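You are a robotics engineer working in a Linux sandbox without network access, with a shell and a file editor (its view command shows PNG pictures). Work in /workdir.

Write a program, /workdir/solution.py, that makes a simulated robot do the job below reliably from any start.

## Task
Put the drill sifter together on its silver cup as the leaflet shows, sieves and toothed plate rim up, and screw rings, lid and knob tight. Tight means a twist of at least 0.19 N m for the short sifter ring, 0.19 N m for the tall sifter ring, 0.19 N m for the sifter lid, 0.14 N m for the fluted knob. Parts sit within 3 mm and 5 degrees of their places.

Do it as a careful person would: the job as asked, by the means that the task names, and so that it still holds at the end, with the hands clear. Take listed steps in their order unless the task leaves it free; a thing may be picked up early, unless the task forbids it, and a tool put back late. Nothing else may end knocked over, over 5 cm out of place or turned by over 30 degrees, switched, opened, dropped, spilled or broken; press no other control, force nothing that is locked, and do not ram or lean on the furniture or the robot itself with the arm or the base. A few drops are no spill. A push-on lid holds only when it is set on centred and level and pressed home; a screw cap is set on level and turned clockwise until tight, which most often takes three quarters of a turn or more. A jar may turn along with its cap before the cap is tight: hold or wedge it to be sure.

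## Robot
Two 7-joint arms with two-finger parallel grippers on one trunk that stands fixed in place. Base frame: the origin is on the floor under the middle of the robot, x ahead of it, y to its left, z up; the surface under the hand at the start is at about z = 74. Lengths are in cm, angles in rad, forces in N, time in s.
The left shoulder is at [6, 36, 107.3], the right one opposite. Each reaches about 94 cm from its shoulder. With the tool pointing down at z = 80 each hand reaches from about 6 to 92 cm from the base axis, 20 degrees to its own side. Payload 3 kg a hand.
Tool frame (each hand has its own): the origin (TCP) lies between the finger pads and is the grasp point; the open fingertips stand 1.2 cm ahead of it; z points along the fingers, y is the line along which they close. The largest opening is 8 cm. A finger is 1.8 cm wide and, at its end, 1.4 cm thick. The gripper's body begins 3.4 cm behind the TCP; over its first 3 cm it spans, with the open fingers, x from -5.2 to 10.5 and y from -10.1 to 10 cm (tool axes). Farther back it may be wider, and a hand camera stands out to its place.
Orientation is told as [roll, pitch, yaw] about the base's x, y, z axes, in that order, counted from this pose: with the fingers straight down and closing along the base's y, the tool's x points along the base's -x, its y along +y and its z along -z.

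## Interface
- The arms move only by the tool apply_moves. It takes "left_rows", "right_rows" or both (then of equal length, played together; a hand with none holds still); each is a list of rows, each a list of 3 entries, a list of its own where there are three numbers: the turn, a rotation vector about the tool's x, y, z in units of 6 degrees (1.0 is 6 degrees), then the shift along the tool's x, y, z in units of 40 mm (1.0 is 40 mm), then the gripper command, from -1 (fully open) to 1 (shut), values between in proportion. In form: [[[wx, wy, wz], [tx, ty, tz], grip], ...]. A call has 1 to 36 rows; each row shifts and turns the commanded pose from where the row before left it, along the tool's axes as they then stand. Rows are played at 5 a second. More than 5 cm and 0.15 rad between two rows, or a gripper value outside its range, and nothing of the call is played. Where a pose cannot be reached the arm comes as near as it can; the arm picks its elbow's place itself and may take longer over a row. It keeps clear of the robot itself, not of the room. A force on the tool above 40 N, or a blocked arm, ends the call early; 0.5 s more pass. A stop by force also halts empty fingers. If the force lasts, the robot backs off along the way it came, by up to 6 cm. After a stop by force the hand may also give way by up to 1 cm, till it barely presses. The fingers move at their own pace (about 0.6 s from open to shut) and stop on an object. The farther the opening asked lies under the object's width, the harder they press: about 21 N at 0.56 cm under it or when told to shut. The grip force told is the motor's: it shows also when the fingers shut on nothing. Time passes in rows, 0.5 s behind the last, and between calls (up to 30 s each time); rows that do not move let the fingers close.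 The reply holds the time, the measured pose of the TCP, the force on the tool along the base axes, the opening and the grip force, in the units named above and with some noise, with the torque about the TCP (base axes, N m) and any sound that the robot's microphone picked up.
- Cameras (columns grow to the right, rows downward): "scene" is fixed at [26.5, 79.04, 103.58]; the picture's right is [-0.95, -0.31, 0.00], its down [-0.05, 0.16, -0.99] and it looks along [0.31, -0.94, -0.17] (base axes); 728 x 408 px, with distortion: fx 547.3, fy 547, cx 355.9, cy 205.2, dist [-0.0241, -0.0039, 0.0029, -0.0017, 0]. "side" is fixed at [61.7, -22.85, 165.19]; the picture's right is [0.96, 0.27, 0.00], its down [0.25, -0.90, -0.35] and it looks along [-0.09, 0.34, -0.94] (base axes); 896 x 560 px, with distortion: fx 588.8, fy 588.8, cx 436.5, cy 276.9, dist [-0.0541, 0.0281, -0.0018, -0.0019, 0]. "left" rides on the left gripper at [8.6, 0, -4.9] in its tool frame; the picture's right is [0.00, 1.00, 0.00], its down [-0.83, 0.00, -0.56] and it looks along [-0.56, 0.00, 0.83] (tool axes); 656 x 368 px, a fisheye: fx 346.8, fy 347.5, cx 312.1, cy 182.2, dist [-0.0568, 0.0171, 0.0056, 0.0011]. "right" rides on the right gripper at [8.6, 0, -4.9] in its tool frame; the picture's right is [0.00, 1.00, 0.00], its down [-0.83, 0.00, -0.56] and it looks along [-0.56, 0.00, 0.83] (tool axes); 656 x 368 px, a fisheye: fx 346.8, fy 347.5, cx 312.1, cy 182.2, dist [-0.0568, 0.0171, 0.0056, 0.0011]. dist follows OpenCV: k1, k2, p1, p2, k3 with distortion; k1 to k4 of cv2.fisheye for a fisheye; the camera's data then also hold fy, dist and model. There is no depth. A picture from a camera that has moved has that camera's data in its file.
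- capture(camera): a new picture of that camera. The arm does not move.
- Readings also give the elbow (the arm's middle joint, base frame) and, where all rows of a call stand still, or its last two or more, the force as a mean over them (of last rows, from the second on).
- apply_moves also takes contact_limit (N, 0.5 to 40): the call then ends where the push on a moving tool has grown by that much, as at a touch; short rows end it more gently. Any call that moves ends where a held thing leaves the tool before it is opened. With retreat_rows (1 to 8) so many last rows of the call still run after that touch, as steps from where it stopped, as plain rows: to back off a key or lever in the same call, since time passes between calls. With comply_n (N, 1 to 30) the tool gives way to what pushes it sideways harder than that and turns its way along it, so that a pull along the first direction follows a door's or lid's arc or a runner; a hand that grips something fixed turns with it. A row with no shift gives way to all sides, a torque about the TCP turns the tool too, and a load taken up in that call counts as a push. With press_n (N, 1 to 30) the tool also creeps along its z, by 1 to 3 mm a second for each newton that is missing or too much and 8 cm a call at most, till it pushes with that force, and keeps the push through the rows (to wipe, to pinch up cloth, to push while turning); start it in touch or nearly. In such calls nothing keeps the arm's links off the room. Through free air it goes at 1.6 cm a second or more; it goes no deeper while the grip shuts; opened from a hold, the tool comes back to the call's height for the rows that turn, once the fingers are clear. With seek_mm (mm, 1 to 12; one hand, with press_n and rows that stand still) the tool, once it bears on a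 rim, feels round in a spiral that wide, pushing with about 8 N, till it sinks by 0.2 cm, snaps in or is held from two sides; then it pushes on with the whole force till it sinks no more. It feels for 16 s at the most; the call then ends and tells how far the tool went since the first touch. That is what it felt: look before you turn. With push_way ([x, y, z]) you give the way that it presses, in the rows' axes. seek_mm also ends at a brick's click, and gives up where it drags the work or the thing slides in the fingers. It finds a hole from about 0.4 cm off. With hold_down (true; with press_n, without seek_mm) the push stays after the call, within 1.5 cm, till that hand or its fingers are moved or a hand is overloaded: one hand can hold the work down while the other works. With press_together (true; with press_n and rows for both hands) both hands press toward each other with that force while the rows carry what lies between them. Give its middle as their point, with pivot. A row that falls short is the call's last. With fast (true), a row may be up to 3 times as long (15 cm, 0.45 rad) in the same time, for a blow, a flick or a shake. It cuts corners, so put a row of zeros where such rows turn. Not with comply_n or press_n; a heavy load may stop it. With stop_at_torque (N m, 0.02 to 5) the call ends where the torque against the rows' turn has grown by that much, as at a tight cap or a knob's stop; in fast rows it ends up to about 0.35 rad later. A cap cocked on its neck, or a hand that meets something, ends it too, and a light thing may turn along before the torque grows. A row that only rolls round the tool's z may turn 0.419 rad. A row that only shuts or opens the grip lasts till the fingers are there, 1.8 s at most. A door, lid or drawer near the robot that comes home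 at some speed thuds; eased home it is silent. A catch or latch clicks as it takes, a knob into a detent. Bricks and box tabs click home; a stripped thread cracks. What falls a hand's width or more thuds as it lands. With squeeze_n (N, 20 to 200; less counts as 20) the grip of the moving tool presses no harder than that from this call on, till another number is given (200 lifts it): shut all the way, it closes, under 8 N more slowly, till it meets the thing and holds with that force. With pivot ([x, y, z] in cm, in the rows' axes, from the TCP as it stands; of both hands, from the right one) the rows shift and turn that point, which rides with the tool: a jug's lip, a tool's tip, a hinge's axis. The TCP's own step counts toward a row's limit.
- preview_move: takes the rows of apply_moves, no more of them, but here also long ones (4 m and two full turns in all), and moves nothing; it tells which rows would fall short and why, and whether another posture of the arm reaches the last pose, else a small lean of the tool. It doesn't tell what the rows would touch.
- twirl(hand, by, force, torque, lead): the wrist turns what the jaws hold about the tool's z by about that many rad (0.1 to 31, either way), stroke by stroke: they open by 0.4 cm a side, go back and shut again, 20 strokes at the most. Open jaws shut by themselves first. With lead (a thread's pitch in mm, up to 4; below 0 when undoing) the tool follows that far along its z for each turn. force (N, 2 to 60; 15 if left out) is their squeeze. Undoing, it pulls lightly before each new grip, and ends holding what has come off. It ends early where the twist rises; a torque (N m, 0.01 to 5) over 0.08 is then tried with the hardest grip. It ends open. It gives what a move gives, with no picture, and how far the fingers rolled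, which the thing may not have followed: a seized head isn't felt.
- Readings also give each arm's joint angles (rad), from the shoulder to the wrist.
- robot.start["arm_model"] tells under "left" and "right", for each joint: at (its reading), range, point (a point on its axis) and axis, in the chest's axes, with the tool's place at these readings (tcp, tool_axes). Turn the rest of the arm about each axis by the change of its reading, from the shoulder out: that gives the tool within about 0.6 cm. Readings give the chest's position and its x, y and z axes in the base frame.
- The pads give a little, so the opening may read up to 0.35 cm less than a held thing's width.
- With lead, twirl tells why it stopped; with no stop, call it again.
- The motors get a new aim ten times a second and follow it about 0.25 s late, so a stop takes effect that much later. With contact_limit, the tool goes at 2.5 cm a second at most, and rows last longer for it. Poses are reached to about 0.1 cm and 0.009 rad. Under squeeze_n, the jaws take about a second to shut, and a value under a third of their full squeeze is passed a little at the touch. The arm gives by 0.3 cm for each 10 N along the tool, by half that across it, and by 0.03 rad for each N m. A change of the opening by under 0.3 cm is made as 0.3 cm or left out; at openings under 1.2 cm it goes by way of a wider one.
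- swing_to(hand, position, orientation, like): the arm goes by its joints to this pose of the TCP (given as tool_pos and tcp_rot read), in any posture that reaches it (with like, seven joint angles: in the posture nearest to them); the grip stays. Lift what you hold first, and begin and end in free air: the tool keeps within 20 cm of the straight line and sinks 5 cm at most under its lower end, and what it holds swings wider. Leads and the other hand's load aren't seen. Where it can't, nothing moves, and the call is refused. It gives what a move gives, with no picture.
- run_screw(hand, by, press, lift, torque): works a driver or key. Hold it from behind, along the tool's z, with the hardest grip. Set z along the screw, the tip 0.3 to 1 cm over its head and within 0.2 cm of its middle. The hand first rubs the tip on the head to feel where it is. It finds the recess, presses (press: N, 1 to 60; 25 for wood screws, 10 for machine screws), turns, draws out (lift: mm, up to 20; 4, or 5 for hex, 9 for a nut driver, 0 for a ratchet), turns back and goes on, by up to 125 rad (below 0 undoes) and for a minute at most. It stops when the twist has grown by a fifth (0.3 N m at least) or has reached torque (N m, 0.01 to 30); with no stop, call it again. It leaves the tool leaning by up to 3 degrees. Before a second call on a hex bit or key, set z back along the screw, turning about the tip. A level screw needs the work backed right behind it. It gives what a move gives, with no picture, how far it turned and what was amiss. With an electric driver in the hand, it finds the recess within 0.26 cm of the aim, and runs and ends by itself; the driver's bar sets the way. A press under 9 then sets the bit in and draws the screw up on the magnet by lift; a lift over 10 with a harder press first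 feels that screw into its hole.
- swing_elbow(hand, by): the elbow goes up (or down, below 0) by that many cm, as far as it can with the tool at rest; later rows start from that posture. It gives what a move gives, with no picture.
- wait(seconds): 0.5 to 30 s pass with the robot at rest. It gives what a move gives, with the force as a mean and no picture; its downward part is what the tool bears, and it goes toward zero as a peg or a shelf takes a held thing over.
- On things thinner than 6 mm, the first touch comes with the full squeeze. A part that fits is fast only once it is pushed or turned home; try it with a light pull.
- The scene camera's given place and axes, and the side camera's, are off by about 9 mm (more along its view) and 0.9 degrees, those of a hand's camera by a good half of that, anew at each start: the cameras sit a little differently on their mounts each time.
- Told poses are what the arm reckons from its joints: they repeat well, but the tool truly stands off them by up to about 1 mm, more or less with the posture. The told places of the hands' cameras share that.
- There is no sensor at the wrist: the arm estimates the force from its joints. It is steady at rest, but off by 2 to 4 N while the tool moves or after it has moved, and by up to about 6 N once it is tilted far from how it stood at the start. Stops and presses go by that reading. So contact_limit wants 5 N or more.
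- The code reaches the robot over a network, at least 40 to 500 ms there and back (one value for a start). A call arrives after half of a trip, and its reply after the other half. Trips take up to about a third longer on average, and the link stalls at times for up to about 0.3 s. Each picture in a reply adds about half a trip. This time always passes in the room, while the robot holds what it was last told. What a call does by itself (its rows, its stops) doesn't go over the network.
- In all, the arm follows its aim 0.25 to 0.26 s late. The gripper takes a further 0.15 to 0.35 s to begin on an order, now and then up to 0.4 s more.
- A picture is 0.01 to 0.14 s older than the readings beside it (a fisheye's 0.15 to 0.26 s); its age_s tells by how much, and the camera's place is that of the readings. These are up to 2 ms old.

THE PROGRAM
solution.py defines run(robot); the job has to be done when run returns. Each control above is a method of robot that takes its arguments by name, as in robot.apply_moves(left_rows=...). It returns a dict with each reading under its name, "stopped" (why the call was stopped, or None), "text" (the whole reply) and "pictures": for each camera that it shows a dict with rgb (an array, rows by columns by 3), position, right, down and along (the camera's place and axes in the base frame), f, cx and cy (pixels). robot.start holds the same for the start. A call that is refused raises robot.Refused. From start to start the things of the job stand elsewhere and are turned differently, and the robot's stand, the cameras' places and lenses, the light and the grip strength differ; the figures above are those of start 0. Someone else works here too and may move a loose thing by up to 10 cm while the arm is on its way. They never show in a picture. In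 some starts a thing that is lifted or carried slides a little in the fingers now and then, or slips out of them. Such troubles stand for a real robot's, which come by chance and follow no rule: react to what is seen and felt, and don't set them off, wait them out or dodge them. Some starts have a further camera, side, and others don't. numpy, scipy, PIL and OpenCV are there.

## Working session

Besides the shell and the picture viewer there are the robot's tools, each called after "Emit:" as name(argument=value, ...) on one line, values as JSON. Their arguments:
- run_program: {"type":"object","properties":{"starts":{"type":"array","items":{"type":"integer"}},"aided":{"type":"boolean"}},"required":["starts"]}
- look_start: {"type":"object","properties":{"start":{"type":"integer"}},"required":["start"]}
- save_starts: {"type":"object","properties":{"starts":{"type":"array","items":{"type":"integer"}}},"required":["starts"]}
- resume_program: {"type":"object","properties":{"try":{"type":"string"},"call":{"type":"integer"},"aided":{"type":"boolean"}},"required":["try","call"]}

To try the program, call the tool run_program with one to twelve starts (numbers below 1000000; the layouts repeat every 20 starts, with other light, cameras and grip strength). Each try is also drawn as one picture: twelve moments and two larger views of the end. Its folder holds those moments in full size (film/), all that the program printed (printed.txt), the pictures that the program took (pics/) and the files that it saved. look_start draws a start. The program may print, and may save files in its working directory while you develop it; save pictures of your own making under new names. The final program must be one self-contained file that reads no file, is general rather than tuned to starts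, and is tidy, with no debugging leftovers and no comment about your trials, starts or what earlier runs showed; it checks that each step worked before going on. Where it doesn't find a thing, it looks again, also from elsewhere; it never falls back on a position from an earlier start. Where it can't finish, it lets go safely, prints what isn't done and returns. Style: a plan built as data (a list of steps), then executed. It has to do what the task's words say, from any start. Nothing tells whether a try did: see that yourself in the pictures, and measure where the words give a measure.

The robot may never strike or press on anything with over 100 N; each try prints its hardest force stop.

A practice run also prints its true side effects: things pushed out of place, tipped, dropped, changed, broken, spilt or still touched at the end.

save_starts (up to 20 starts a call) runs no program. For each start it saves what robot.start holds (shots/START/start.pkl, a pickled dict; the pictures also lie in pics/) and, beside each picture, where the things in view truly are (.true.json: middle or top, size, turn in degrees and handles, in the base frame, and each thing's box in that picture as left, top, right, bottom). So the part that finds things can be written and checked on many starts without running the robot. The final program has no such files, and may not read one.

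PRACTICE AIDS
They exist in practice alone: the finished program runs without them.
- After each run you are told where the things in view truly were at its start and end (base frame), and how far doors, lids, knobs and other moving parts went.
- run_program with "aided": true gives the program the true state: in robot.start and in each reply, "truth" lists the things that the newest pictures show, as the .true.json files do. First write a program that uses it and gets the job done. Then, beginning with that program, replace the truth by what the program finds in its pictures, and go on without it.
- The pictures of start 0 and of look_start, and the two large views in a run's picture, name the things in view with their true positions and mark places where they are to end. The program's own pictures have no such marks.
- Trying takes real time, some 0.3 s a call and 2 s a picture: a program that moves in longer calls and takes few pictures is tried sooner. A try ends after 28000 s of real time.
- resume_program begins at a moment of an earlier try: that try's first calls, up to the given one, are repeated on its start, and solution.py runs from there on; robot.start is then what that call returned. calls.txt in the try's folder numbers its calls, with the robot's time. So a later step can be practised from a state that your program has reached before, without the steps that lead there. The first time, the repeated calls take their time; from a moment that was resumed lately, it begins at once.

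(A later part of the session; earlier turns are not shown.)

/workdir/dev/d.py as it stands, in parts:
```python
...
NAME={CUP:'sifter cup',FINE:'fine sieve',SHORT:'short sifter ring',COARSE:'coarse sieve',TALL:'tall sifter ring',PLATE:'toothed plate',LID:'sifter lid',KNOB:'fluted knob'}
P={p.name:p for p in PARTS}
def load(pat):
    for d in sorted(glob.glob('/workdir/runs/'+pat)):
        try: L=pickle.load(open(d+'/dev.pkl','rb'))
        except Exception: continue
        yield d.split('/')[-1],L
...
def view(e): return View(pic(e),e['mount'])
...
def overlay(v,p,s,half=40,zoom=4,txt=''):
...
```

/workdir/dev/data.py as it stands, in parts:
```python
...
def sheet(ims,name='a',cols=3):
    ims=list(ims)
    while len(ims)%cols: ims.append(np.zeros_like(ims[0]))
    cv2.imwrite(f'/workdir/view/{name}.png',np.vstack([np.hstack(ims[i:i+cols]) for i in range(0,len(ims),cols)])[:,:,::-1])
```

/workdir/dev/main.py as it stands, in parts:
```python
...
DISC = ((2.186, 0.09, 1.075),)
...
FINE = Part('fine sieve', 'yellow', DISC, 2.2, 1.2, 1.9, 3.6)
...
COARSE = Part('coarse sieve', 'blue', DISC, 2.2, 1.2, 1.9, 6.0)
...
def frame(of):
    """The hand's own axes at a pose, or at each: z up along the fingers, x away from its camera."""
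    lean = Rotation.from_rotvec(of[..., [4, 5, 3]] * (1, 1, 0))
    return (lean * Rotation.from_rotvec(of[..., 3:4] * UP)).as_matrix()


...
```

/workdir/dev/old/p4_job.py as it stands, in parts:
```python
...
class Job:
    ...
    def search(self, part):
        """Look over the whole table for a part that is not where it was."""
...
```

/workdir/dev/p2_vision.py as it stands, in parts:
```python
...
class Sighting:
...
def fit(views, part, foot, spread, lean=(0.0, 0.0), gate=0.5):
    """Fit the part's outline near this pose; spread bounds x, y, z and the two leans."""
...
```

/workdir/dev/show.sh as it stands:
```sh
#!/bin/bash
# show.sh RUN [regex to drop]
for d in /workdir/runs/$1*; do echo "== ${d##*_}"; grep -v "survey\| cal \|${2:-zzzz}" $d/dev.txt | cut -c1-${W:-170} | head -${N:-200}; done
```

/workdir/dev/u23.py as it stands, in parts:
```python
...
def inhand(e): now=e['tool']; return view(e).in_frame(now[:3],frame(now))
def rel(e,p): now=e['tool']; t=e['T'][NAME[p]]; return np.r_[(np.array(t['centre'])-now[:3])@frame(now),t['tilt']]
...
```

```bash
cd /workdir/dev && W=190 N=140 ./show.sh 031_start54 " s22\| s29"
```

```text
== start54
   ~ call 23: coarse sieve [65.4, -6.4, 74.6] -> [59.2, -9.0, 74.6] tilt 0
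   ~ call 24: coarse sieve [59.2, -9.0, 74.6] -> [57.6, -9.7, 74.6] tilt 0
[44 t70] grip right cup [55.31, 16.94, 74.0] cup[55.4, 17.0] z74.0 t0 y-91 w 5.6 lean 0.0 pitch 0.0
[47 t78] release ['set_down', '<lambda>'] [52.02, 12.08, 76.61, 0.78, 0.0, 0.0]
[52 t86] grip right fine sieve [50.86, -4.01, 74.0] fine s[51.0, -4.0] z74.0 t0 y76 w 4.25 lean -0.0 pitch 0.0
[55 t88]   slide [0.14, -0.0, -0.05, 0.0, -0.04] fine s[51.9, 12.1] z86.1 t0 y78
[57 t94]   peck True off [-0.3, -0.0] z 78.0 t 1 0 est 78.07
[59 t114] seat right est [51.93, 11.83, 77.52] fine s[52.0, 11.9] z77.6 t0 y78 cup[52.0, 11.9] z74.0 t0 y-97 under cup[52.0, 11.9] z74.0 t0 y-97
[61 t115] sits True [51.83, 11.75] fine s[52.0, 11.9] z77.6 t0 y78
[61 t115] PUT fine s[52.0, 11.9] z77.6 t0 y78 site [51.83, 11.75] cup[52.0, 11.9] z74.0 t0 y-97
[65 t122] grip right short ring [61.76, 2.39, 74.0] short [61.7, 2.5] z74.0 t0 y-74 w 5.55 lean 0.0 pitch 0.0
[68 t126]   slide [-0.13, -0.1, -0.15, 0.0, 0.13] short [51.9, 11.8] z86.7 t0 y-112
   ^ call 69 ['lower', 'note']: short sifter ring in hand [0.06, -0.02, -0.47, 0.0] -> [0.08, 0.02, -0.49, 0.53]
[70 t132]   peck False off [0.5, -0.1] z 77.9 t 7 0 est 78.35
[71 t133] seat right est [52.02, 11.73, 78.35] short [52.0, 12.0] z78.0 t0 y-107 cup[52.0, 12.0] z74.0 t0 y-100 under fine s[52.1, 12.0] z76.7 t26 y66
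[73 t134] sits True [51.82, 11.88] short [52.0, 12.0] z78.0 t0 y-107
[73 t134] PUT short [52.0, 12.0] z78.0 t0 y-107 site [51.82, 11.88] cup[52.0, 12.0] z74.0 t0 y-100
[121 t220] DONE short [52.3, 11.5] z77.5 t0 y142 shor-138 site [51.92, 11.26] cup[52.3, 11.5] z74.0 t0 y-73
put_on: the coarse sieve is not where it was
[136 t244] grip right coarse sieve [57.55, -9.76, 74.0] coarse[57.6, -9.7] z74.0 t0 y169 w 4.28 lean -0.0 pitch 0.0
[139 t248]   slide [-0.36, -0.17, -0.08, 0.0, -0.17] coarse[52.2, 11.3] z88.5 t0 y114
   ^ call 140 ['lower', 'note']: coarse sieve in hand [0.07, -0.03, -1.33, 0.0] -> [0.08, 0.01, -1.31, 0.6]
   ^ call 141 ['lower', 'note']: coarse sieve in hand [0.08, 0.01, -1.31, 0.6] -> [0.11, 0.07, -1.37, 0.0]
[141 t253]   peck True off [-0.5, -0.1] z 80.6 t 0 0 est 80.72
[143 t272] seat right est [52.08, 12.16, 80.15] coarse[52.5, 12.5] z80.1 t0 y115 cup[52.5, 12.5] z74.0 t0 y-72 under short [52.5, 12.5] z77.5 t0 y147
[145 t273] sits True [52.48, 12.38] coarse[52.5, 12.5] z80.1 t0 y115
[145 t273] PUT coarse[52.5, 12.5] z80.1 t0 y115 site [52.48, 12.38] cup[52.5, 12.5] z74.0 t0 y-72
[150 t286] grip left tall ring [72.74, 22.66, 74.0] tall r[72.7, 22.7] z74.0 t0 y27 w 5.55 lean -0.01 pitch 0.0
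[155 t296]   peck False off [0.0, -0.1] z 80.6 t 1 1 est 80.61
[156 t297] seat left est [52.58, 12.41, 80.61] tall r[52.6, 12.6] z80.5 t0 y1 cup[52.6, 12.6] z74.0 t0 y-72 under coarse[52.6, 12.6] z80.1 t0 y114
[158 t299] sits True [52.57, 12.47] tall r[52.6, 12.6] z80.5 t0 y1
[158 t299] PUT tall r[52.6, 12.6] z80.5 t0 y1 site [52.57, 12.47] cup[52.6, 12.6] z74.0 t0 y-72
[218 t408] DONE tall r[53.2, 11.8] z79.8 t0 y132 shor+21 tall+9 site [53.16, 11.66] cup[53.2, 11.8] z74.0 t0 y-105
[222 t415] grip left toothed plate [53.83, 25.63, 74.0] toothe[53.8, 25.7] z74.0 t0 y106 w 4.25 lean -0.0 pitch 0.0
[227 t424]   peck True off [-0.1, 0.1] z 83.7 t 0 0 est 83.68
[229 t443] seat left est [53.1, 11.72, 83.37] toothe[53.1, 11.8] z83.4 t0 y119 cup[53.1, 11.9] z74.0 t0 y-108 under tall r[53.1, 11.9] z79.8 t0 y129
[231 t444] sits True [53.07, 11.75] toothe[53.1, 11.8] z83.4 t0 y119
[231 t444] PUT toothe[53.1, 11.8] z83.4 t0 y119 site [53.07, 11.75] cup[53.1, 11.9] z74.0 t0 y-108
[235 t452] grip left lid [59.34, -15.28, 74.0] lid[59.3, -15.3] z74.0 t0 y70 w 5.53 lean -0.0 pitch 0.0
[240 t462]   peck False off [0.2, -0.1] z 84.1 t 1 0 est 84.16
[241 t463] seat left est [53.13, 11.76, 84.16] lid[53.1, 11.9] z83.8 t0 y69 cup[53.1, 11.9] z74.0 t0 y-108 under toothe[53.1, 11.8] z83.4 t0 y119
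[243 t464] sits True [53.09, 11.8] lid[53.1, 11.9] z83.8 t0 y69
[243 t464] PUT lid[53.1, 11.9] z83.8 t0 y69 site [53.09, 11.8] cup[53.1, 11.9] z74.0 t0 y-108
[285 t542] DONE lid[53.7, 11.2] z83.2 t0 y-4 shor+17 tall+7 lid+6 site [53.67, 11.09] cup[53.7, 11.2] z74.0 t0 y179
[289 t549] grip left knob [73.11, 8.06, 74.0] knob[73.1, 8.1] z74.0 t0 y70 w 2.7 lean 0.0 pitch 0.0
[294 t559]   peck True off [0.1, 0.1] z 85.8 t 0 0 est 85.77
[295 t560] seat left est [53.74, 11.06, 85.77] knob[53.7, 11.1] z85.8 t0 y60 cup[53.7, 11.1] z74.0 t0 y179 under lid[53.7, 11.1] z83.2 t0 y-4
[297 t561] sits True [53.69, 11.05] knob[53.7, 11.1] z85.8 t0 y60
[297 t561] PUT knob[53.7, 11.1] z85.8 t0 y60 site [53.69, 11.05] cup[53.7, 11.1] z74.0 t0 y179
[363 t688] DONE knob[54.2, 10.9] z85.2 t0 y45 shor+17 tall+7 lid+6 knob-1 site [54.26, 10.78] cup[54.3, 10.9] z74.0 t0 y165
END shor+17 tall+7 lid+6 knob-1 ['cup', 'fine ', 'short', 'coars', 'tall ', 'tooth', 'lid', 'knob']
```

```bash
cd /workdir/runs && grep -h "\^ call" 02[0-9]*/dev.txt 03*/dev.txt | grep -v "'lower'\|'seat', 'note'\|'lift'" | cut -c1-150 | head -70; cd ../dev; cat > u32.py <<'E'
from u23 import *
import collections
np.set_printoptions(suppress=True,linewidth=200)
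R=collections.defaultdict(list)
for name,L in list(load('02[35]_*'))+list(load('03[01]_*')):
    for i,e in enumerate(L):
        if e['kind']=='pic' and e['grasp'] and 'look_at_stack' in e['at'] and L[i+1]['at'][-2:]==['seat','lower']:
            p=P[e['grasp'][0]]; foot=np.array(e['grasp'][1],float)*(1,0,1); tr=rel(e,p); vb=inhand(e)
            s=fit([vb],p,foot,(.5,.2,.5,0,.15),gate=.6); z=fit([vb],p,foot,(0,.2,.5,0,0),gate=.6)
            tz=tr[2]-p.height/2
            R[p.name].append(np.r_[s.foot[0]-tr[0],s.foot[2]-tz,s.lean[1],z.foot[2]-tz,z.foot[1]-tr[1],tr[3],tz-foot[2],s.cover,z.cover])
            if tr[3]>2 or abs(s.lean[1])>.1: print(name,p.name,R[p.name][-1].round(2))
for k,a in R.items():
    a=np.array(a); print(f'{k:14}',len(a),np.median(a,0).round(2),'\n',' '*13,'sd',a.std(0).round(2),'\n',' '*13,'max',np.abs(a-np.median(a,0)).max(0).round(2))
E
python u32.py
```

```text
   ^ call 51 ['move', 'note']: sifter cup in hand [3.92, 3.89, -6.08, 0.0] -> [0.02, -0.01, -0.61, 0.0]
   ^ call 168 ['move', 'note']: tall sifter ring in hand [-4.51, 4.52, -11.58, 0.0] -> [-3.58, -0.99, -11.73, 6.0]
   ^ call 37 ['move', 'note']: sifter cup in hand [0.1, -0.01, -0.42, 0.0] -> [0.15, 0.01, -0.47, 6.0]
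   ^ call 42 ['move', 'note']: sifter cup in hand [0.07, -0.02, -0.45, 6.0] -> [13.0, 47.75, -6.03, 6.0]
   ^ call 43 ['move', 'note']: sifter cup in hand [13.0, 47.75, -6.03, 6.0] -> [0.15, -0.0, -0.66, 11.93]
   ^ call 63 ['move', 'note']: sifter cup in hand [0.01, -0.05, -0.57, 12.0] -> [0.03, -0.03, -0.53, 7.27]
   ^ call 39 ['move', 'note']: sifter cup in hand [0.18, 0.08, -0.47, 0.0] -> [0.21, 0.03, -0.57, 6.0]
   ^ call 44 ['move', 'note']: sifter cup in hand [0.0, 0.04, -0.59, 6.0] -> [13.12, 48.14, -6.11, 6.0]
   ^ call 45 ['move', 'note']: sifter cup in hand [13.12, 48.14, -6.11, 6.0] -> [-0.07, 0.06, -0.37, 12.0]
   ^ call 64 ['move', 'note']: sifter cup in hand [-0.01, -0.05, -0.33, 12.0] -> [0.08, -0.03, -0.62, 12.0]
   ^ call 65 ['move', 'note']: sifter cup in hand [0.08, -0.03, -0.62, 12.0] -> [0.09, 0.03, -0.54, 7.2]
   ^ call 38 ['move', 'note']: sifter lid in hand [0.17, -0.02, -0.27, 0.07] -> [0.07, -0.08, -0.37, 6.0]
   ^ call 43 ['move', 'note']: sifter lid in hand [-0.11, -0.02, -0.39, 6.0] -> [12.8, -48.05, -5.96, 6.0]
   ^ call 44 ['move', 'note']: sifter lid in hand [12.8, -48.05, -5.96, 6.0] -> [0.05, 0.05, -0.26, 11.93]
   ^ call 67 ['move', 'note']: coarse sieve in hand [-0.02, -0.1, -1.39, 0.0] -> [-0.17, -0.09, -1.39, 6.0]
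   ^ call 72 ['move', 'note']: coarse sieve in hand [-0.23, -0.13, -1.49, 6.0] -> [12.9, -48.2, -6.02, 6.0]
   ^ call 73 ['move', 'note']: coarse sieve in hand [12.9, -48.2, -6.02, 6.0] -> [-0.04, 0.07, -1.12, 12.0]
   ^ call 96 ['move', 'note']: fluted knob in hand [0.22, -0.04, -0.84, 0.0] -> [0.09, -0.05, -0.91, 6.0]
   ^ call 101 ['move', 'note']: fluted knob in hand [-0.13, -0.04, -0.92, 6.0] -> [12.85, -48.18, -5.97, 6.0]
   ^ call 102 ['move', 'note']: fluted knob in hand [12.85, -48.18, -5.97, 6.0] -> [-0.17, -0.01, -0.73, 12.0]
   ^ call 122 ['move', 'note']: fluted knob in hand [-0.07, 0.0, -0.88, 12.0] -> [-0.04, -0.03, -0.85, 7.8]
   ^ call 144 ['move', 'note']: tall sifter ring in hand [-0.03, -0.06, -0.88, 0.0] -> [-0.07, -0.1, -0.9, 6.0]
   ^ call 149 ['move', 'note']: tall sifter ring in hand [-0.02, -0.13, -0.89, 6.0] -> [12.94, -48.08, -5.89, 6.0]
   ^ call 150 ['move', 'note']: tall sifter ring in hand [12.94, -48.08, -5.89, 6.0] -> [0.06, 0.01, -0.94, 12.0]
   ^ call 170 ['move', 'note']: tall sifter ring in hand [0.08, -0.03, -0.94, 12.0] -> [0.02, 0.02, -0.91, 7.2]
   ^ call 37 ['move', 'note']: fluted knob in hand [0.16, 0.04, -0.79, 0.0] -> [0.13, 0.05, -0.8, 6.0]
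   ^ call 42 ['move', 'note']: fluted knob in hand [-0.03, 0.08, -0.82, 6.0] -> [13.04, 47.95, -5.95, 6.0]
   ^ call 43 ['move', 'note']: fluted knob in hand [13.04, 47.95, -5.95, 6.0] -> [0.08, 0.02, -0.57, 12.0]
   ^ call 62 ['move', 'note']: fluted knob in hand [0.07, -0.08, -0.64, 12.0] -> [0.08, -0.01, -1.29, 12.0]
   ^ call 63 ['move', 'note']: fluted knob in hand [0.08, -0.01, -1.29, 12.0] -> [0.02, 0.02, -1.25, 7.8]
   ^ call 84 ['move', 'note']: toothed plate in hand [0.1, -0.06, -1.3, 0.0] -> [0.06, -0.08, -1.31, 6.0]
   ^ call 89 ['move', 'note']: toothed plate in hand [0.18, -0.11, -1.27, 6.0] -> [13.1, -48.09, -5.88, 6.0]
   ^ call 90 ['move', 'note']: toothed plate in hand [13.1, -48.09, -5.88, 6.0] -> [-0.06, 0.01, -1.17, 12.0]
   ^ call 112 ['move', 'note']: sifter lid in hand [0.14, -0.01, -0.29, 0.0] -> [0.11, 0.06, -0.26, 6.0]
   ^ call 117 ['move', 'note']: sifter lid in hand [0.13, 0.05, -0.28, 6.0] -> [13.07, 48.02, -6.02, 6.0]
   ^ call 118 ['move', 'note']: sifter lid in hand [13.07, 48.02, -6.02, 6.0] -> [0.17, -0.06, -0.23, 11.93]
   ^ call 140 ['move', 'note']: short sifter ring in hand [0.12, -0.02, -0.67, 0.0] -> [0.06, -0.05, -0.69, 6.0]
   ^ call 145 ['move', 'note']: short sifter ring in hand [0.05, -0.04, -0.59, 6.0] -> [12.99, -48.21, -5.97, 6.0]
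   ^ call 146 ['move', 'note']: short sifter ring in hand [12.99, -48.21, -5.97, 6.0] -> [-0.04, -0.03, -0.42, 11.93]
   ^ call 166 ['move', 'note']: short sifter ring in hand [0.08, -0.04, -0.58, 11.93] -> [0.13, 0.04, -0.65, 7.27]
   ^ call 37 ['move', 'note']: sifter lid in hand [-0.06, -0.06, -0.3, 0.0] -> [0.0, -0.07, -0.33, 6.0]
   ^ call 42 ['move', 'note']: sifter lid in hand [0.01, -0.07, -0.36, 6.0] -> [13.03, 48.02, -6.19, 6.0]
   ^ call 43 ['move', 'note']: sifter lid in hand [13.03, 48.02, -6.19, 6.0] -> [-0.14, 0.01, -0.29, 12.0]
   ^ call 65 ['move', 'note']: coarse sieve in hand [-0.12, 0.06, -1.28, 0.0] -> [-0.08, 0.03, -1.24, 6.0]
   ^ call 70 ['move', 'note']: coarse sieve in hand [-0.08, 0.06, -1.32, 6.0] -> [12.97, -48.16, -6.42, 6.0]
   ^ call 71 ['move', 'note']: coarse sieve in hand [12.97, -48.16, -6.42, 6.0] -> [0.1, -0.04, -1.16, 12.0]
   ^ call 94 ['move', 'note']: fluted knob in hand [-0.07, 0.03, -0.82, 0.07] -> [-0.0, -0.02, -0.82, 6.0]
   ^ call 99 ['move', 'note']: fluted knob in hand [-0.07, 0.02, -0.82, 6.0] -> [13.04, -47.9, -6.17, 6.0]
   ^ call 100 ['move', 'note']: fluted knob in hand [13.04, -47.9, -6.17, 6.0] -> [0.1, -0.01, -0.81, 11.93]
   ^ call 120 ['move', 'note']: fluted knob in hand [-0.05, 0.01, -0.78, 12.0] -> [0.05, 0.05, -0.8, 7.8]
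   ^ call 142 ['move', 'note']: tall sifter ring in hand [-0.08, 0.05, -0.9, 0.0] -> [-0.02, -0.04, -0.85, 6.0]
   ^ call 147 ['move', 'note']: tall sifter ring in hand [-0.08, 0.01, -0.91, 6.0] -> [13.17, -47.81, -6.0, 6.0]
   ^ call 148 ['move', 'note']: tall sifter ring in hand [13.17, -47.81, -6.0, 6.0] -> [0.06, 0.06, -1.13, 12.0]
   ^ call 168 ['move', 'note']: tall sifter ring in hand [-0.01, 0.06, -0.96, 12.0] -> [-0.01, -0.01, -0.94, 7.2]
   ^ call 37 ['move', 'note']: sifter lid in hand [-0.07, -0.08, -0.22, 0.0] -> [-0.06, 0.07, -0.3, 6.0]
   ^ call 42 ['move', 'note']: sifter lid in hand [-0.06, 0.09, -0.26, 6.0] -> [13.1, 48.0, -5.9, 6.0]
   ^ call 43 ['move', 'note']: sifter lid in hand [13.1, 48.0, -5.9, 6.0] -> [0.16, -0.04, -0.38, 12.0]
   ^ call 65 ['move', 'note']: coarse sieve in hand [-0.09, 0.02, -1.37, 0.0] -> [-0.06, 0.06, -1.38, 6.0]
   ^ call 70 ['move', 'note']: coarse sieve in hand [-0.01, 0.05, -1.41, 6.0] -> [12.89, -48.31, -5.84, 6.0]
   ^ call 71 ['move', 'note']: coarse sieve in hand [12.89, -48.31, -5.84, 6.0] -> [-0.0, -0.09, -1.06, 12.0]
   ^ call 72 ['move', 'note']: coarse sieve in hand [-0.0, -0.09, -1.06, 12.0] -> [0.02, -0.02, -1.38, 11.93]
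   ^ call 93 ['move', 'note']: fluted knob in hand [-0.17, -0.07, -0.76, 0.0] -> [-0.2, 0.02, -0.77, 6.0]
   ^ call 98 ['move', 'note']: fluted knob in hand [-0.02, 0.03, -0.74, 6.0] -> [13.1, 47.94, -5.83, 6.0]
   ^ call 99 ['move', 'note']: fluted knob in hand [13.1, 47.94, -5.83, 6.0] -> [0.01, -0.0, -0.88, 12.0]
   ^ call 100 ['move', 'note']: fluted knob in hand [0.01, -0.0, -0.88, 12.0] -> [0.11, 0.01, -1.2, 12.0]
   ^ call 118 ['move', 'note']: fluted knob in hand [0.08, -0.04, -1.25, 12.0] -> [-0.03, -0.04, -0.78, 12.0]
   ^ call 119 ['move', 'note']: fluted knob in hand [-0.03, -0.04, -0.78, 12.0] -> [0.0, -0.04, -0.71, 7.8]
   ^ call 140 ['move', 'note']: tall sifter ring in hand [0.16, -0.03, -0.91, 0.0] -> [0.14, -0.03, -0.92, 6.0]
   ^ call 145 ['move', 'note']: tall sifter ring in hand [0.14, -0.04, -0.99, 6.0] -> [12.97, -47.9, -6.24, 6.0]
   ^ call 146 ['move', 'note']: tall sifter ring in hand [12.97, -47.9, -6.24, 6.0] -> [-0.08, -0.02, -0.95, 11.93]
023_start0 short ring [-0.29  0.63 -0.13  0.13  0.07  0.   -0.01  0.42  0.47]
023_start0 knob [-2.72  1.85  0.15  0.02  0.14  1.   -0.01  0.3   0.25]
023_start24 coarse sieve [ 0.11  0.03 -0.17  0.22  0.04  8.    0.05  1.    0.51]
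023_start34 short ring [-0.24  0.52 -0.13  0.01 -0.01  0.    0.01  0.49  0.42]
023_start5 short ring [-0.22  0.38 -0.12 -0.03 -0.17  0.    0.03  0.55  0.47]
025_start10 short ring [-0.06  0.44 -0.13  0.1   0.05  0.    0.01  0.54  0.44]
025_start15 short ring [-0.1   0.5  -0.14  0.01  0.06  0.   -0.02  0.56  0.42]
025_start18 short ring [-0.41  0.57 -0.17 -0.01 -0.18  0.    0.02  0.45  0.47]
030_start15 short ring [-0.17  0.34 -0.1  -0.01  0.04  0.   -0.    0.58  0.45]
030_start18 short ring [-0.29  0.44 -0.13  0.02 -0.13  0.   -0.    0.55  0.44]
fine sieve     41 [ 0.01  0.04 -0.02  0.04 -0.01  0.    0.    0.96  0.91] 
               sd [0.12 0.05 0.01 0.06 0.1  0.44 0.07 0.08 0.14] 
               max [0.28 0.1  0.02 0.14 0.23 1.   0.2  0.3  0.36]
short ring     37 [-0.11  0.3  -0.07  0.01 -0.02  0.    0.01  0.58  0.5 ] 
               sd [0.13 0.14 0.04 0.07 0.12 0.37 0.03 0.07 0.09] 
               max [0.3  0.33 0.1  0.19 0.27 1.   0.09 0.16 0.26]
coarse sieve   38 [ 0.03  0.04 -0.02  0.06  0.01  0.    0.    1.    0.98] 
               sd [0.11 0.05 0.02 0.06 0.11 1.33 0.04 0.09 0.14] 
               max [0.26 0.15 0.15 0.17 0.25 8.   0.12 0.33 0.47]
tall ring      30 [-0.01  0.07 -0.03  0.01 -0.02  0.   -0.    0.67  0.66] 
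               sd [0.09 0.05 0.01 0.05 0.1  0.42 0.08 0.07 0.09] 
               max [0.23 0.15 0.03 0.14 0.21 1.   0.4  0.16 0.26]
toothed plate  32 [ 0.    0.06 -0.02  0.05 -0.03  0.    0.01  1.    0.99] 
               sd [0.1  0.05 0.01 0.06 0.11 0.36 0.04 0.11 0.14] 
               max [0.25 0.11 0.01 0.14 0.26 1.   0.11 0.34 0.45]
lid            29 [-0.12  0.11  0.01  0.05 -0.07  0.   -0.    0.69  0.6 ] 
               sd [0.11 0.11 0.03 0.06 0.11 0.38 0.08 0.15 0.17] 
               max [0.34 0.29 0.09 0.18 0.23 1.   0.42 0.31 0.35]
knob           30 [-0.1   0.1  -0.04  0.02 -0.01  0.    0.01  0.65  0.57] 
               sd [0.48 0.32 0.04 0.06 0.1  0.37 0.1  0.13 0.14] 
               max [2.62 1.75 0.19 0.19 0.19 1.   0.35 0.35 0.32]
```

```bash
cd /workdir/dev; cat > u33.py <<'E'
from u23 import *
import collections
np.set_printoptions(suppress=True,linewidth=200)
S=[]
for name,L in list(load('02[35]_*'))+list(load('03[01]_*')):
    last=None; mids=collections.defaultdict(list)
    for i,e in enumerate(L):
        if e['kind']=='pic' and 'sits' in e['at']: last=e
        if e['kind']=='pic' and e['grasp'] and 'look_at_stack' in e['at'] and L[i+1]['at'][-2:]==['seat','lower']:
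            p=P[e['grasp'][0]]; top=P[e['built'][-1]]; now=e['tool']; F=frame(now); v=view(e); foot=np.array(e['grasp'][1],float)*(1,0,1)
            z=74+top.seat; tt=e['T'][NAME[top]]
            if tt['tilt']>1: continue
            tr=rel(e,p); zo=fit([inhand(e)],p,foot,(0,.2,.5,0,0),gate=.6); mids[e['side']].append(zo.foot[1])
            s=fit([v],top,(*tt['centre'][:2],z),(1,1,.02,0,0)); pe=((s.foot-np.array(tt['centre']))@F)[:2]
            if top.outline==DISC and last and last['side']==e['side']:
                t2=last['T'][NAME[top]]; s2=fit([view(last)],top,(*t2['centre'][:2],z),(1,1,.02,0,0)); ce=((s2.foot-np.array(t2['centre']))@F)[:2]
                gx=foot[0]-tr[0]; gy=zo.foot[1]-tr[1]; my=np.median(mids[e['side']])-tr[1]
                S.append([pe[0]-gx,ce[0]-gx,(pe[0]+2*ce[0])/3-gx,pe[1]-gy,pe[1]-my,ce[1]-gy,ce[1]-my,(pe[1]+ce[1])/2-gy,ce[1]+tr[1],*(pe-ce)])
S=np.array(S); print(len(S)); print('x: peek close mix | y: peek+same peek+med close+same close+med mix+same close+0 | diff'); print(S.mean(0).round(3)); print(S.std(0).round(3)); print(np.abs(S).max(0).round(2))
E
python u33.py
```

```text
46
x: peek close mix | y: peek+same peek+med close+same close+med mix+same close+0 | diff
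[-0.002  0.027  0.018  0.034  0.035  0.025  0.026  0.03   0.01  -0.029  0.008]
[0.1   0.067 0.075 0.056 0.054 0.051 0.045 0.051 0.093 0.054 0.035]
[0.35 0.23 0.27 0.17 0.17 0.14 0.12 0.15 0.18 0.14 0.08]
```

```bash
cd /workdir/dev; W=190 N=60 ./show.sh 031_start54 "grip\|peck\|slide" | sed -n 8,32p; cat > u34.py <<'E'
from u23 import *
ims=[]
for name,L in list(load('031_start5*'))+list(load('031_start4*')):
    for i,e in enumerate(L):
        if e['kind']=='pic' and 'sits' in e['at'] and P[e['built'][-1]] in (FINE,COARSE):
            top=P[e['built'][-1]]; v=view(e); tt=e['T'][NAME[top]]
            s=Sighting(np.array([*e['T']['sifter cup']['centre'][:2],74+top.seat]),np.zeros(2),0)
            ims.append(overlay(v,top,s,half=100,zoom=2,txt=f"{name[4:]} t{tt['tilt']}"))
sheet(ims[:8],'a',4)
E
python u34.py
```

```text
   ^ call 69 ['lower', 'note']: short sifter ring in hand [0.06, -0.02, -0.47, 0.0] -> [0.08, 0.02, -0.49, 0.53]
[71 t133] seat right est [52.02, 11.73, 78.35] short [52.0, 12.0] z78.0 t0 y-107 cup[52.0, 12.0] z74.0 t0 y-100 under fine s[52.1, 12.0] z76.7 t26 y66
[73 t134] sits True [51.82, 11.88] short [52.0, 12.0] z78.0 t0 y-107
[73 t134] PUT short [52.0, 12.0] z78.0 t0 y-107 site [51.82, 11.88] cup[52.0, 12.0] z74.0 t0 y-100
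[79 t147]   s22 a5.2 r5.20 h0.42 turned5.2 shor+62 e [0.0, 0.0] cupyaw -100.0 0.25 
[85 t160]   s22 a5.2 r5.20 h0.28 turned10.4 shor+124 e [0.1, 0.1] cupyaw -100.0 0.25 
[91 t174]   s22 a5.2 r5.20 h0.22 turned15.6 shor+43 e [0.1, 0.1] cupyaw 46.0 0.25 
[97 t185]   s22 a3.2 r2.85 h0.15 turned18.4 shor-96 e [0.1, -0.0] cupyaw 20.0 0.25 T
[103 t195]   s29 a1.0 r1.00 h0.12 turned19.4 shor-136 e [0.1, -0.1] cupyaw 3.0 0.21 
[109 t202]   s29 a1.0 r0.08 h0.15 turned19.5 shor-137 e [0.2, 0.3] cupyaw -3.0 0.21 T
[115 t212]   s29 a1.0 r1.00 h0.14 turned20.5 shor-138 e [0.1, -0.1] cupyaw -59.0  
[121 t220]   s29 a1.0 r0.23 h0.15 turned20.8 shor-138 e [0.4, 0.2] cupyaw -73.0 0.21 T
[121 t220] DONE short [52.3, 11.5] z77.5 t0 y142 shor-138 site [51.92, 11.26] cup[52.3, 11.5] z74.0 t0 y-73
put_on: the coarse sieve is not where it was
   ^ call 140 ['lower', 'note']: coarse sieve in hand [0.07, -0.03, -1.33, 0.0] -> [0.08, 0.01, -1.31, 0.6]
   ^ call 141 ['lower', 'note']: coarse sieve in hand [0.08, 0.01, -1.31, 0.6] -> [0.11, 0.07, -1.37, 0.0]
[143 t272] seat right est [52.08, 12.16, 80.15] coarse[52.5, 12.5] z80.1 t0 y115 cup[52.5, 12.5] z74.0 t0 y-72 under short [52.5, 12.5] z77.5 t0 y147
[145 t273] sits True [52.48, 12.38] coarse[52.5, 12.5] z80.1 t0 y115
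[145 t273] PUT coarse[52.5, 12.5] z80.1 t0 y115 site [52.48, 12.38] cup[52.5, 12.5] z74.0 t0 y-72
[156 t297] seat left est [52.58, 12.41, 80.61] tall r[52.6, 12.6] z80.5 t0 y1 cup[52.6, 12.6] z74.0 t0 y-72 under coarse[52.6, 12.6] z80.1 t0 y114
[158 t299] sits True [52.57, 12.47] tall r[52.6, 12.6] z80.5 t0 y1
[158 t299] PUT tall r[52.6, 12.6] z80.5 t0 y1 site [52.57, 12.47] cup[52.6, 12.6] z74.0 t0 y-72
[164 t310]   s22 a5.2 r3.11 h0.67 turned3.1 tall-180 e [-0.0, 0.1] cupyaw -72.0 0.25 T
[170 t325]   s22 a5.2 r5.20 h0.50 turned8.3 tall-114 e [0.0, -0.0] cupyaw -75.0 0.25 
[176 t339]   s22 a5.2 r5.20 h0.33 turned13.5 tall-47 e [0.1, -0.1] cupyaw -78.0 0.25 
```

View /workdir/view/a.png

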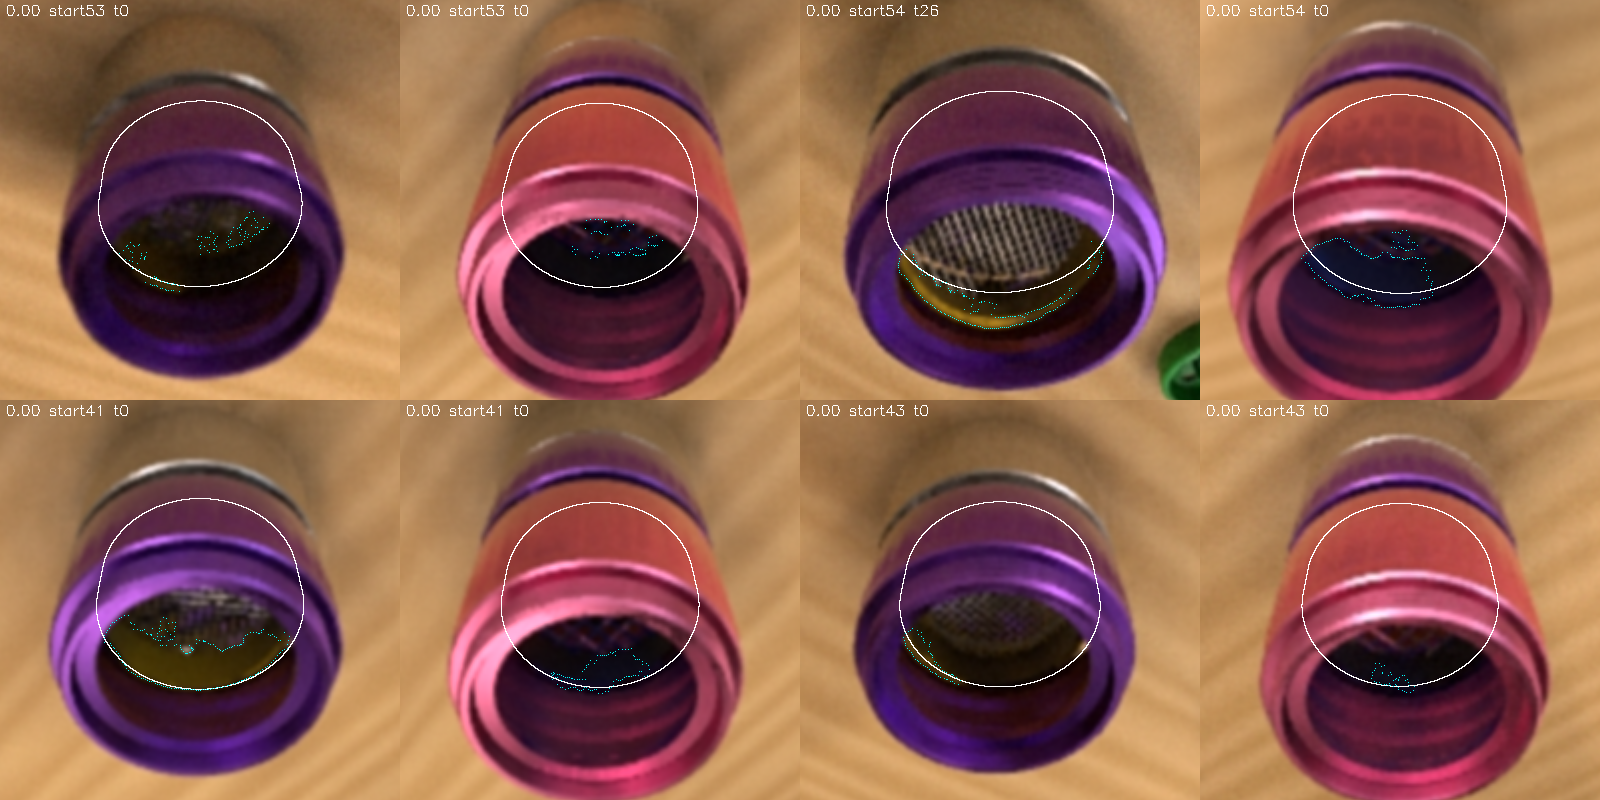

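```bash
cd /workdir/runs; python - <<'E'
import glob,re,collections,numpy as np
R=collections.defaultdict(list)
for f in sorted(glob.glob('02[35]_*/dev.txt')+glob.glob('03*/dev.txt')):
    last=None
    for l in open(f):
        m=re.search(r's29 .* h(-?[\d.]+) turned([\d.]+)',l)
        if m: last=m
        if 'DONE' in l and last: R[l.split('DONE ')[1][:4]].append((float(last[1]),float(last[2]),f.split('/')[0]))
for k,a in R.items():
    h=np.array([x[0] for x in a]); print(k,len(a),h.mean().round(3),h.std().round(3),sorted(a)[-4:],sorted(a)[:2])
E
```

```text
shor 19 0.028 0.038 [(0.05, 20.7, '030_start6'), (0.07, 20.6, '031_start43'), (0.08, 20.3, '031_start6'), (0.15, 20.8, '031_start54')] [(-0.03, 20.9, '031_start53'), (-0.01, 19.9, '031_start15')]
tall 19 0.04 0.026 [(0.06, 22.8, '031_start54'), (0.07, 20.9, '030_start6'), (0.09, 21.0, '031_start6'), (0.1, 19.6, '031_start8')] [(0.0, 22.0, '030_start18'), (0.01, 20.4, '031_start53')]
lid[ 19 -0.049 0.028 [(-0.03, 22.0, '031_start43'), (-0.02, 20.0, '031_start6'), (-0.01, 20.1, '031_start54'), (0.02, 19.9, '031_start8')] [(-0.11, 19.9, '031_start53'), (-0.08, 20.0, '030_start15')]
knob 16 0.013 0.026 [(0.03, 38.9, '031_start44'), (0.03, 38.9, '031_start6'), (0.04, 38.8, '030_start18'), (0.07, 39.8, '031_start8')] [(-0.05, 39.2, '031_start53'), (-0.01, 38.5, '031_start15')]
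```

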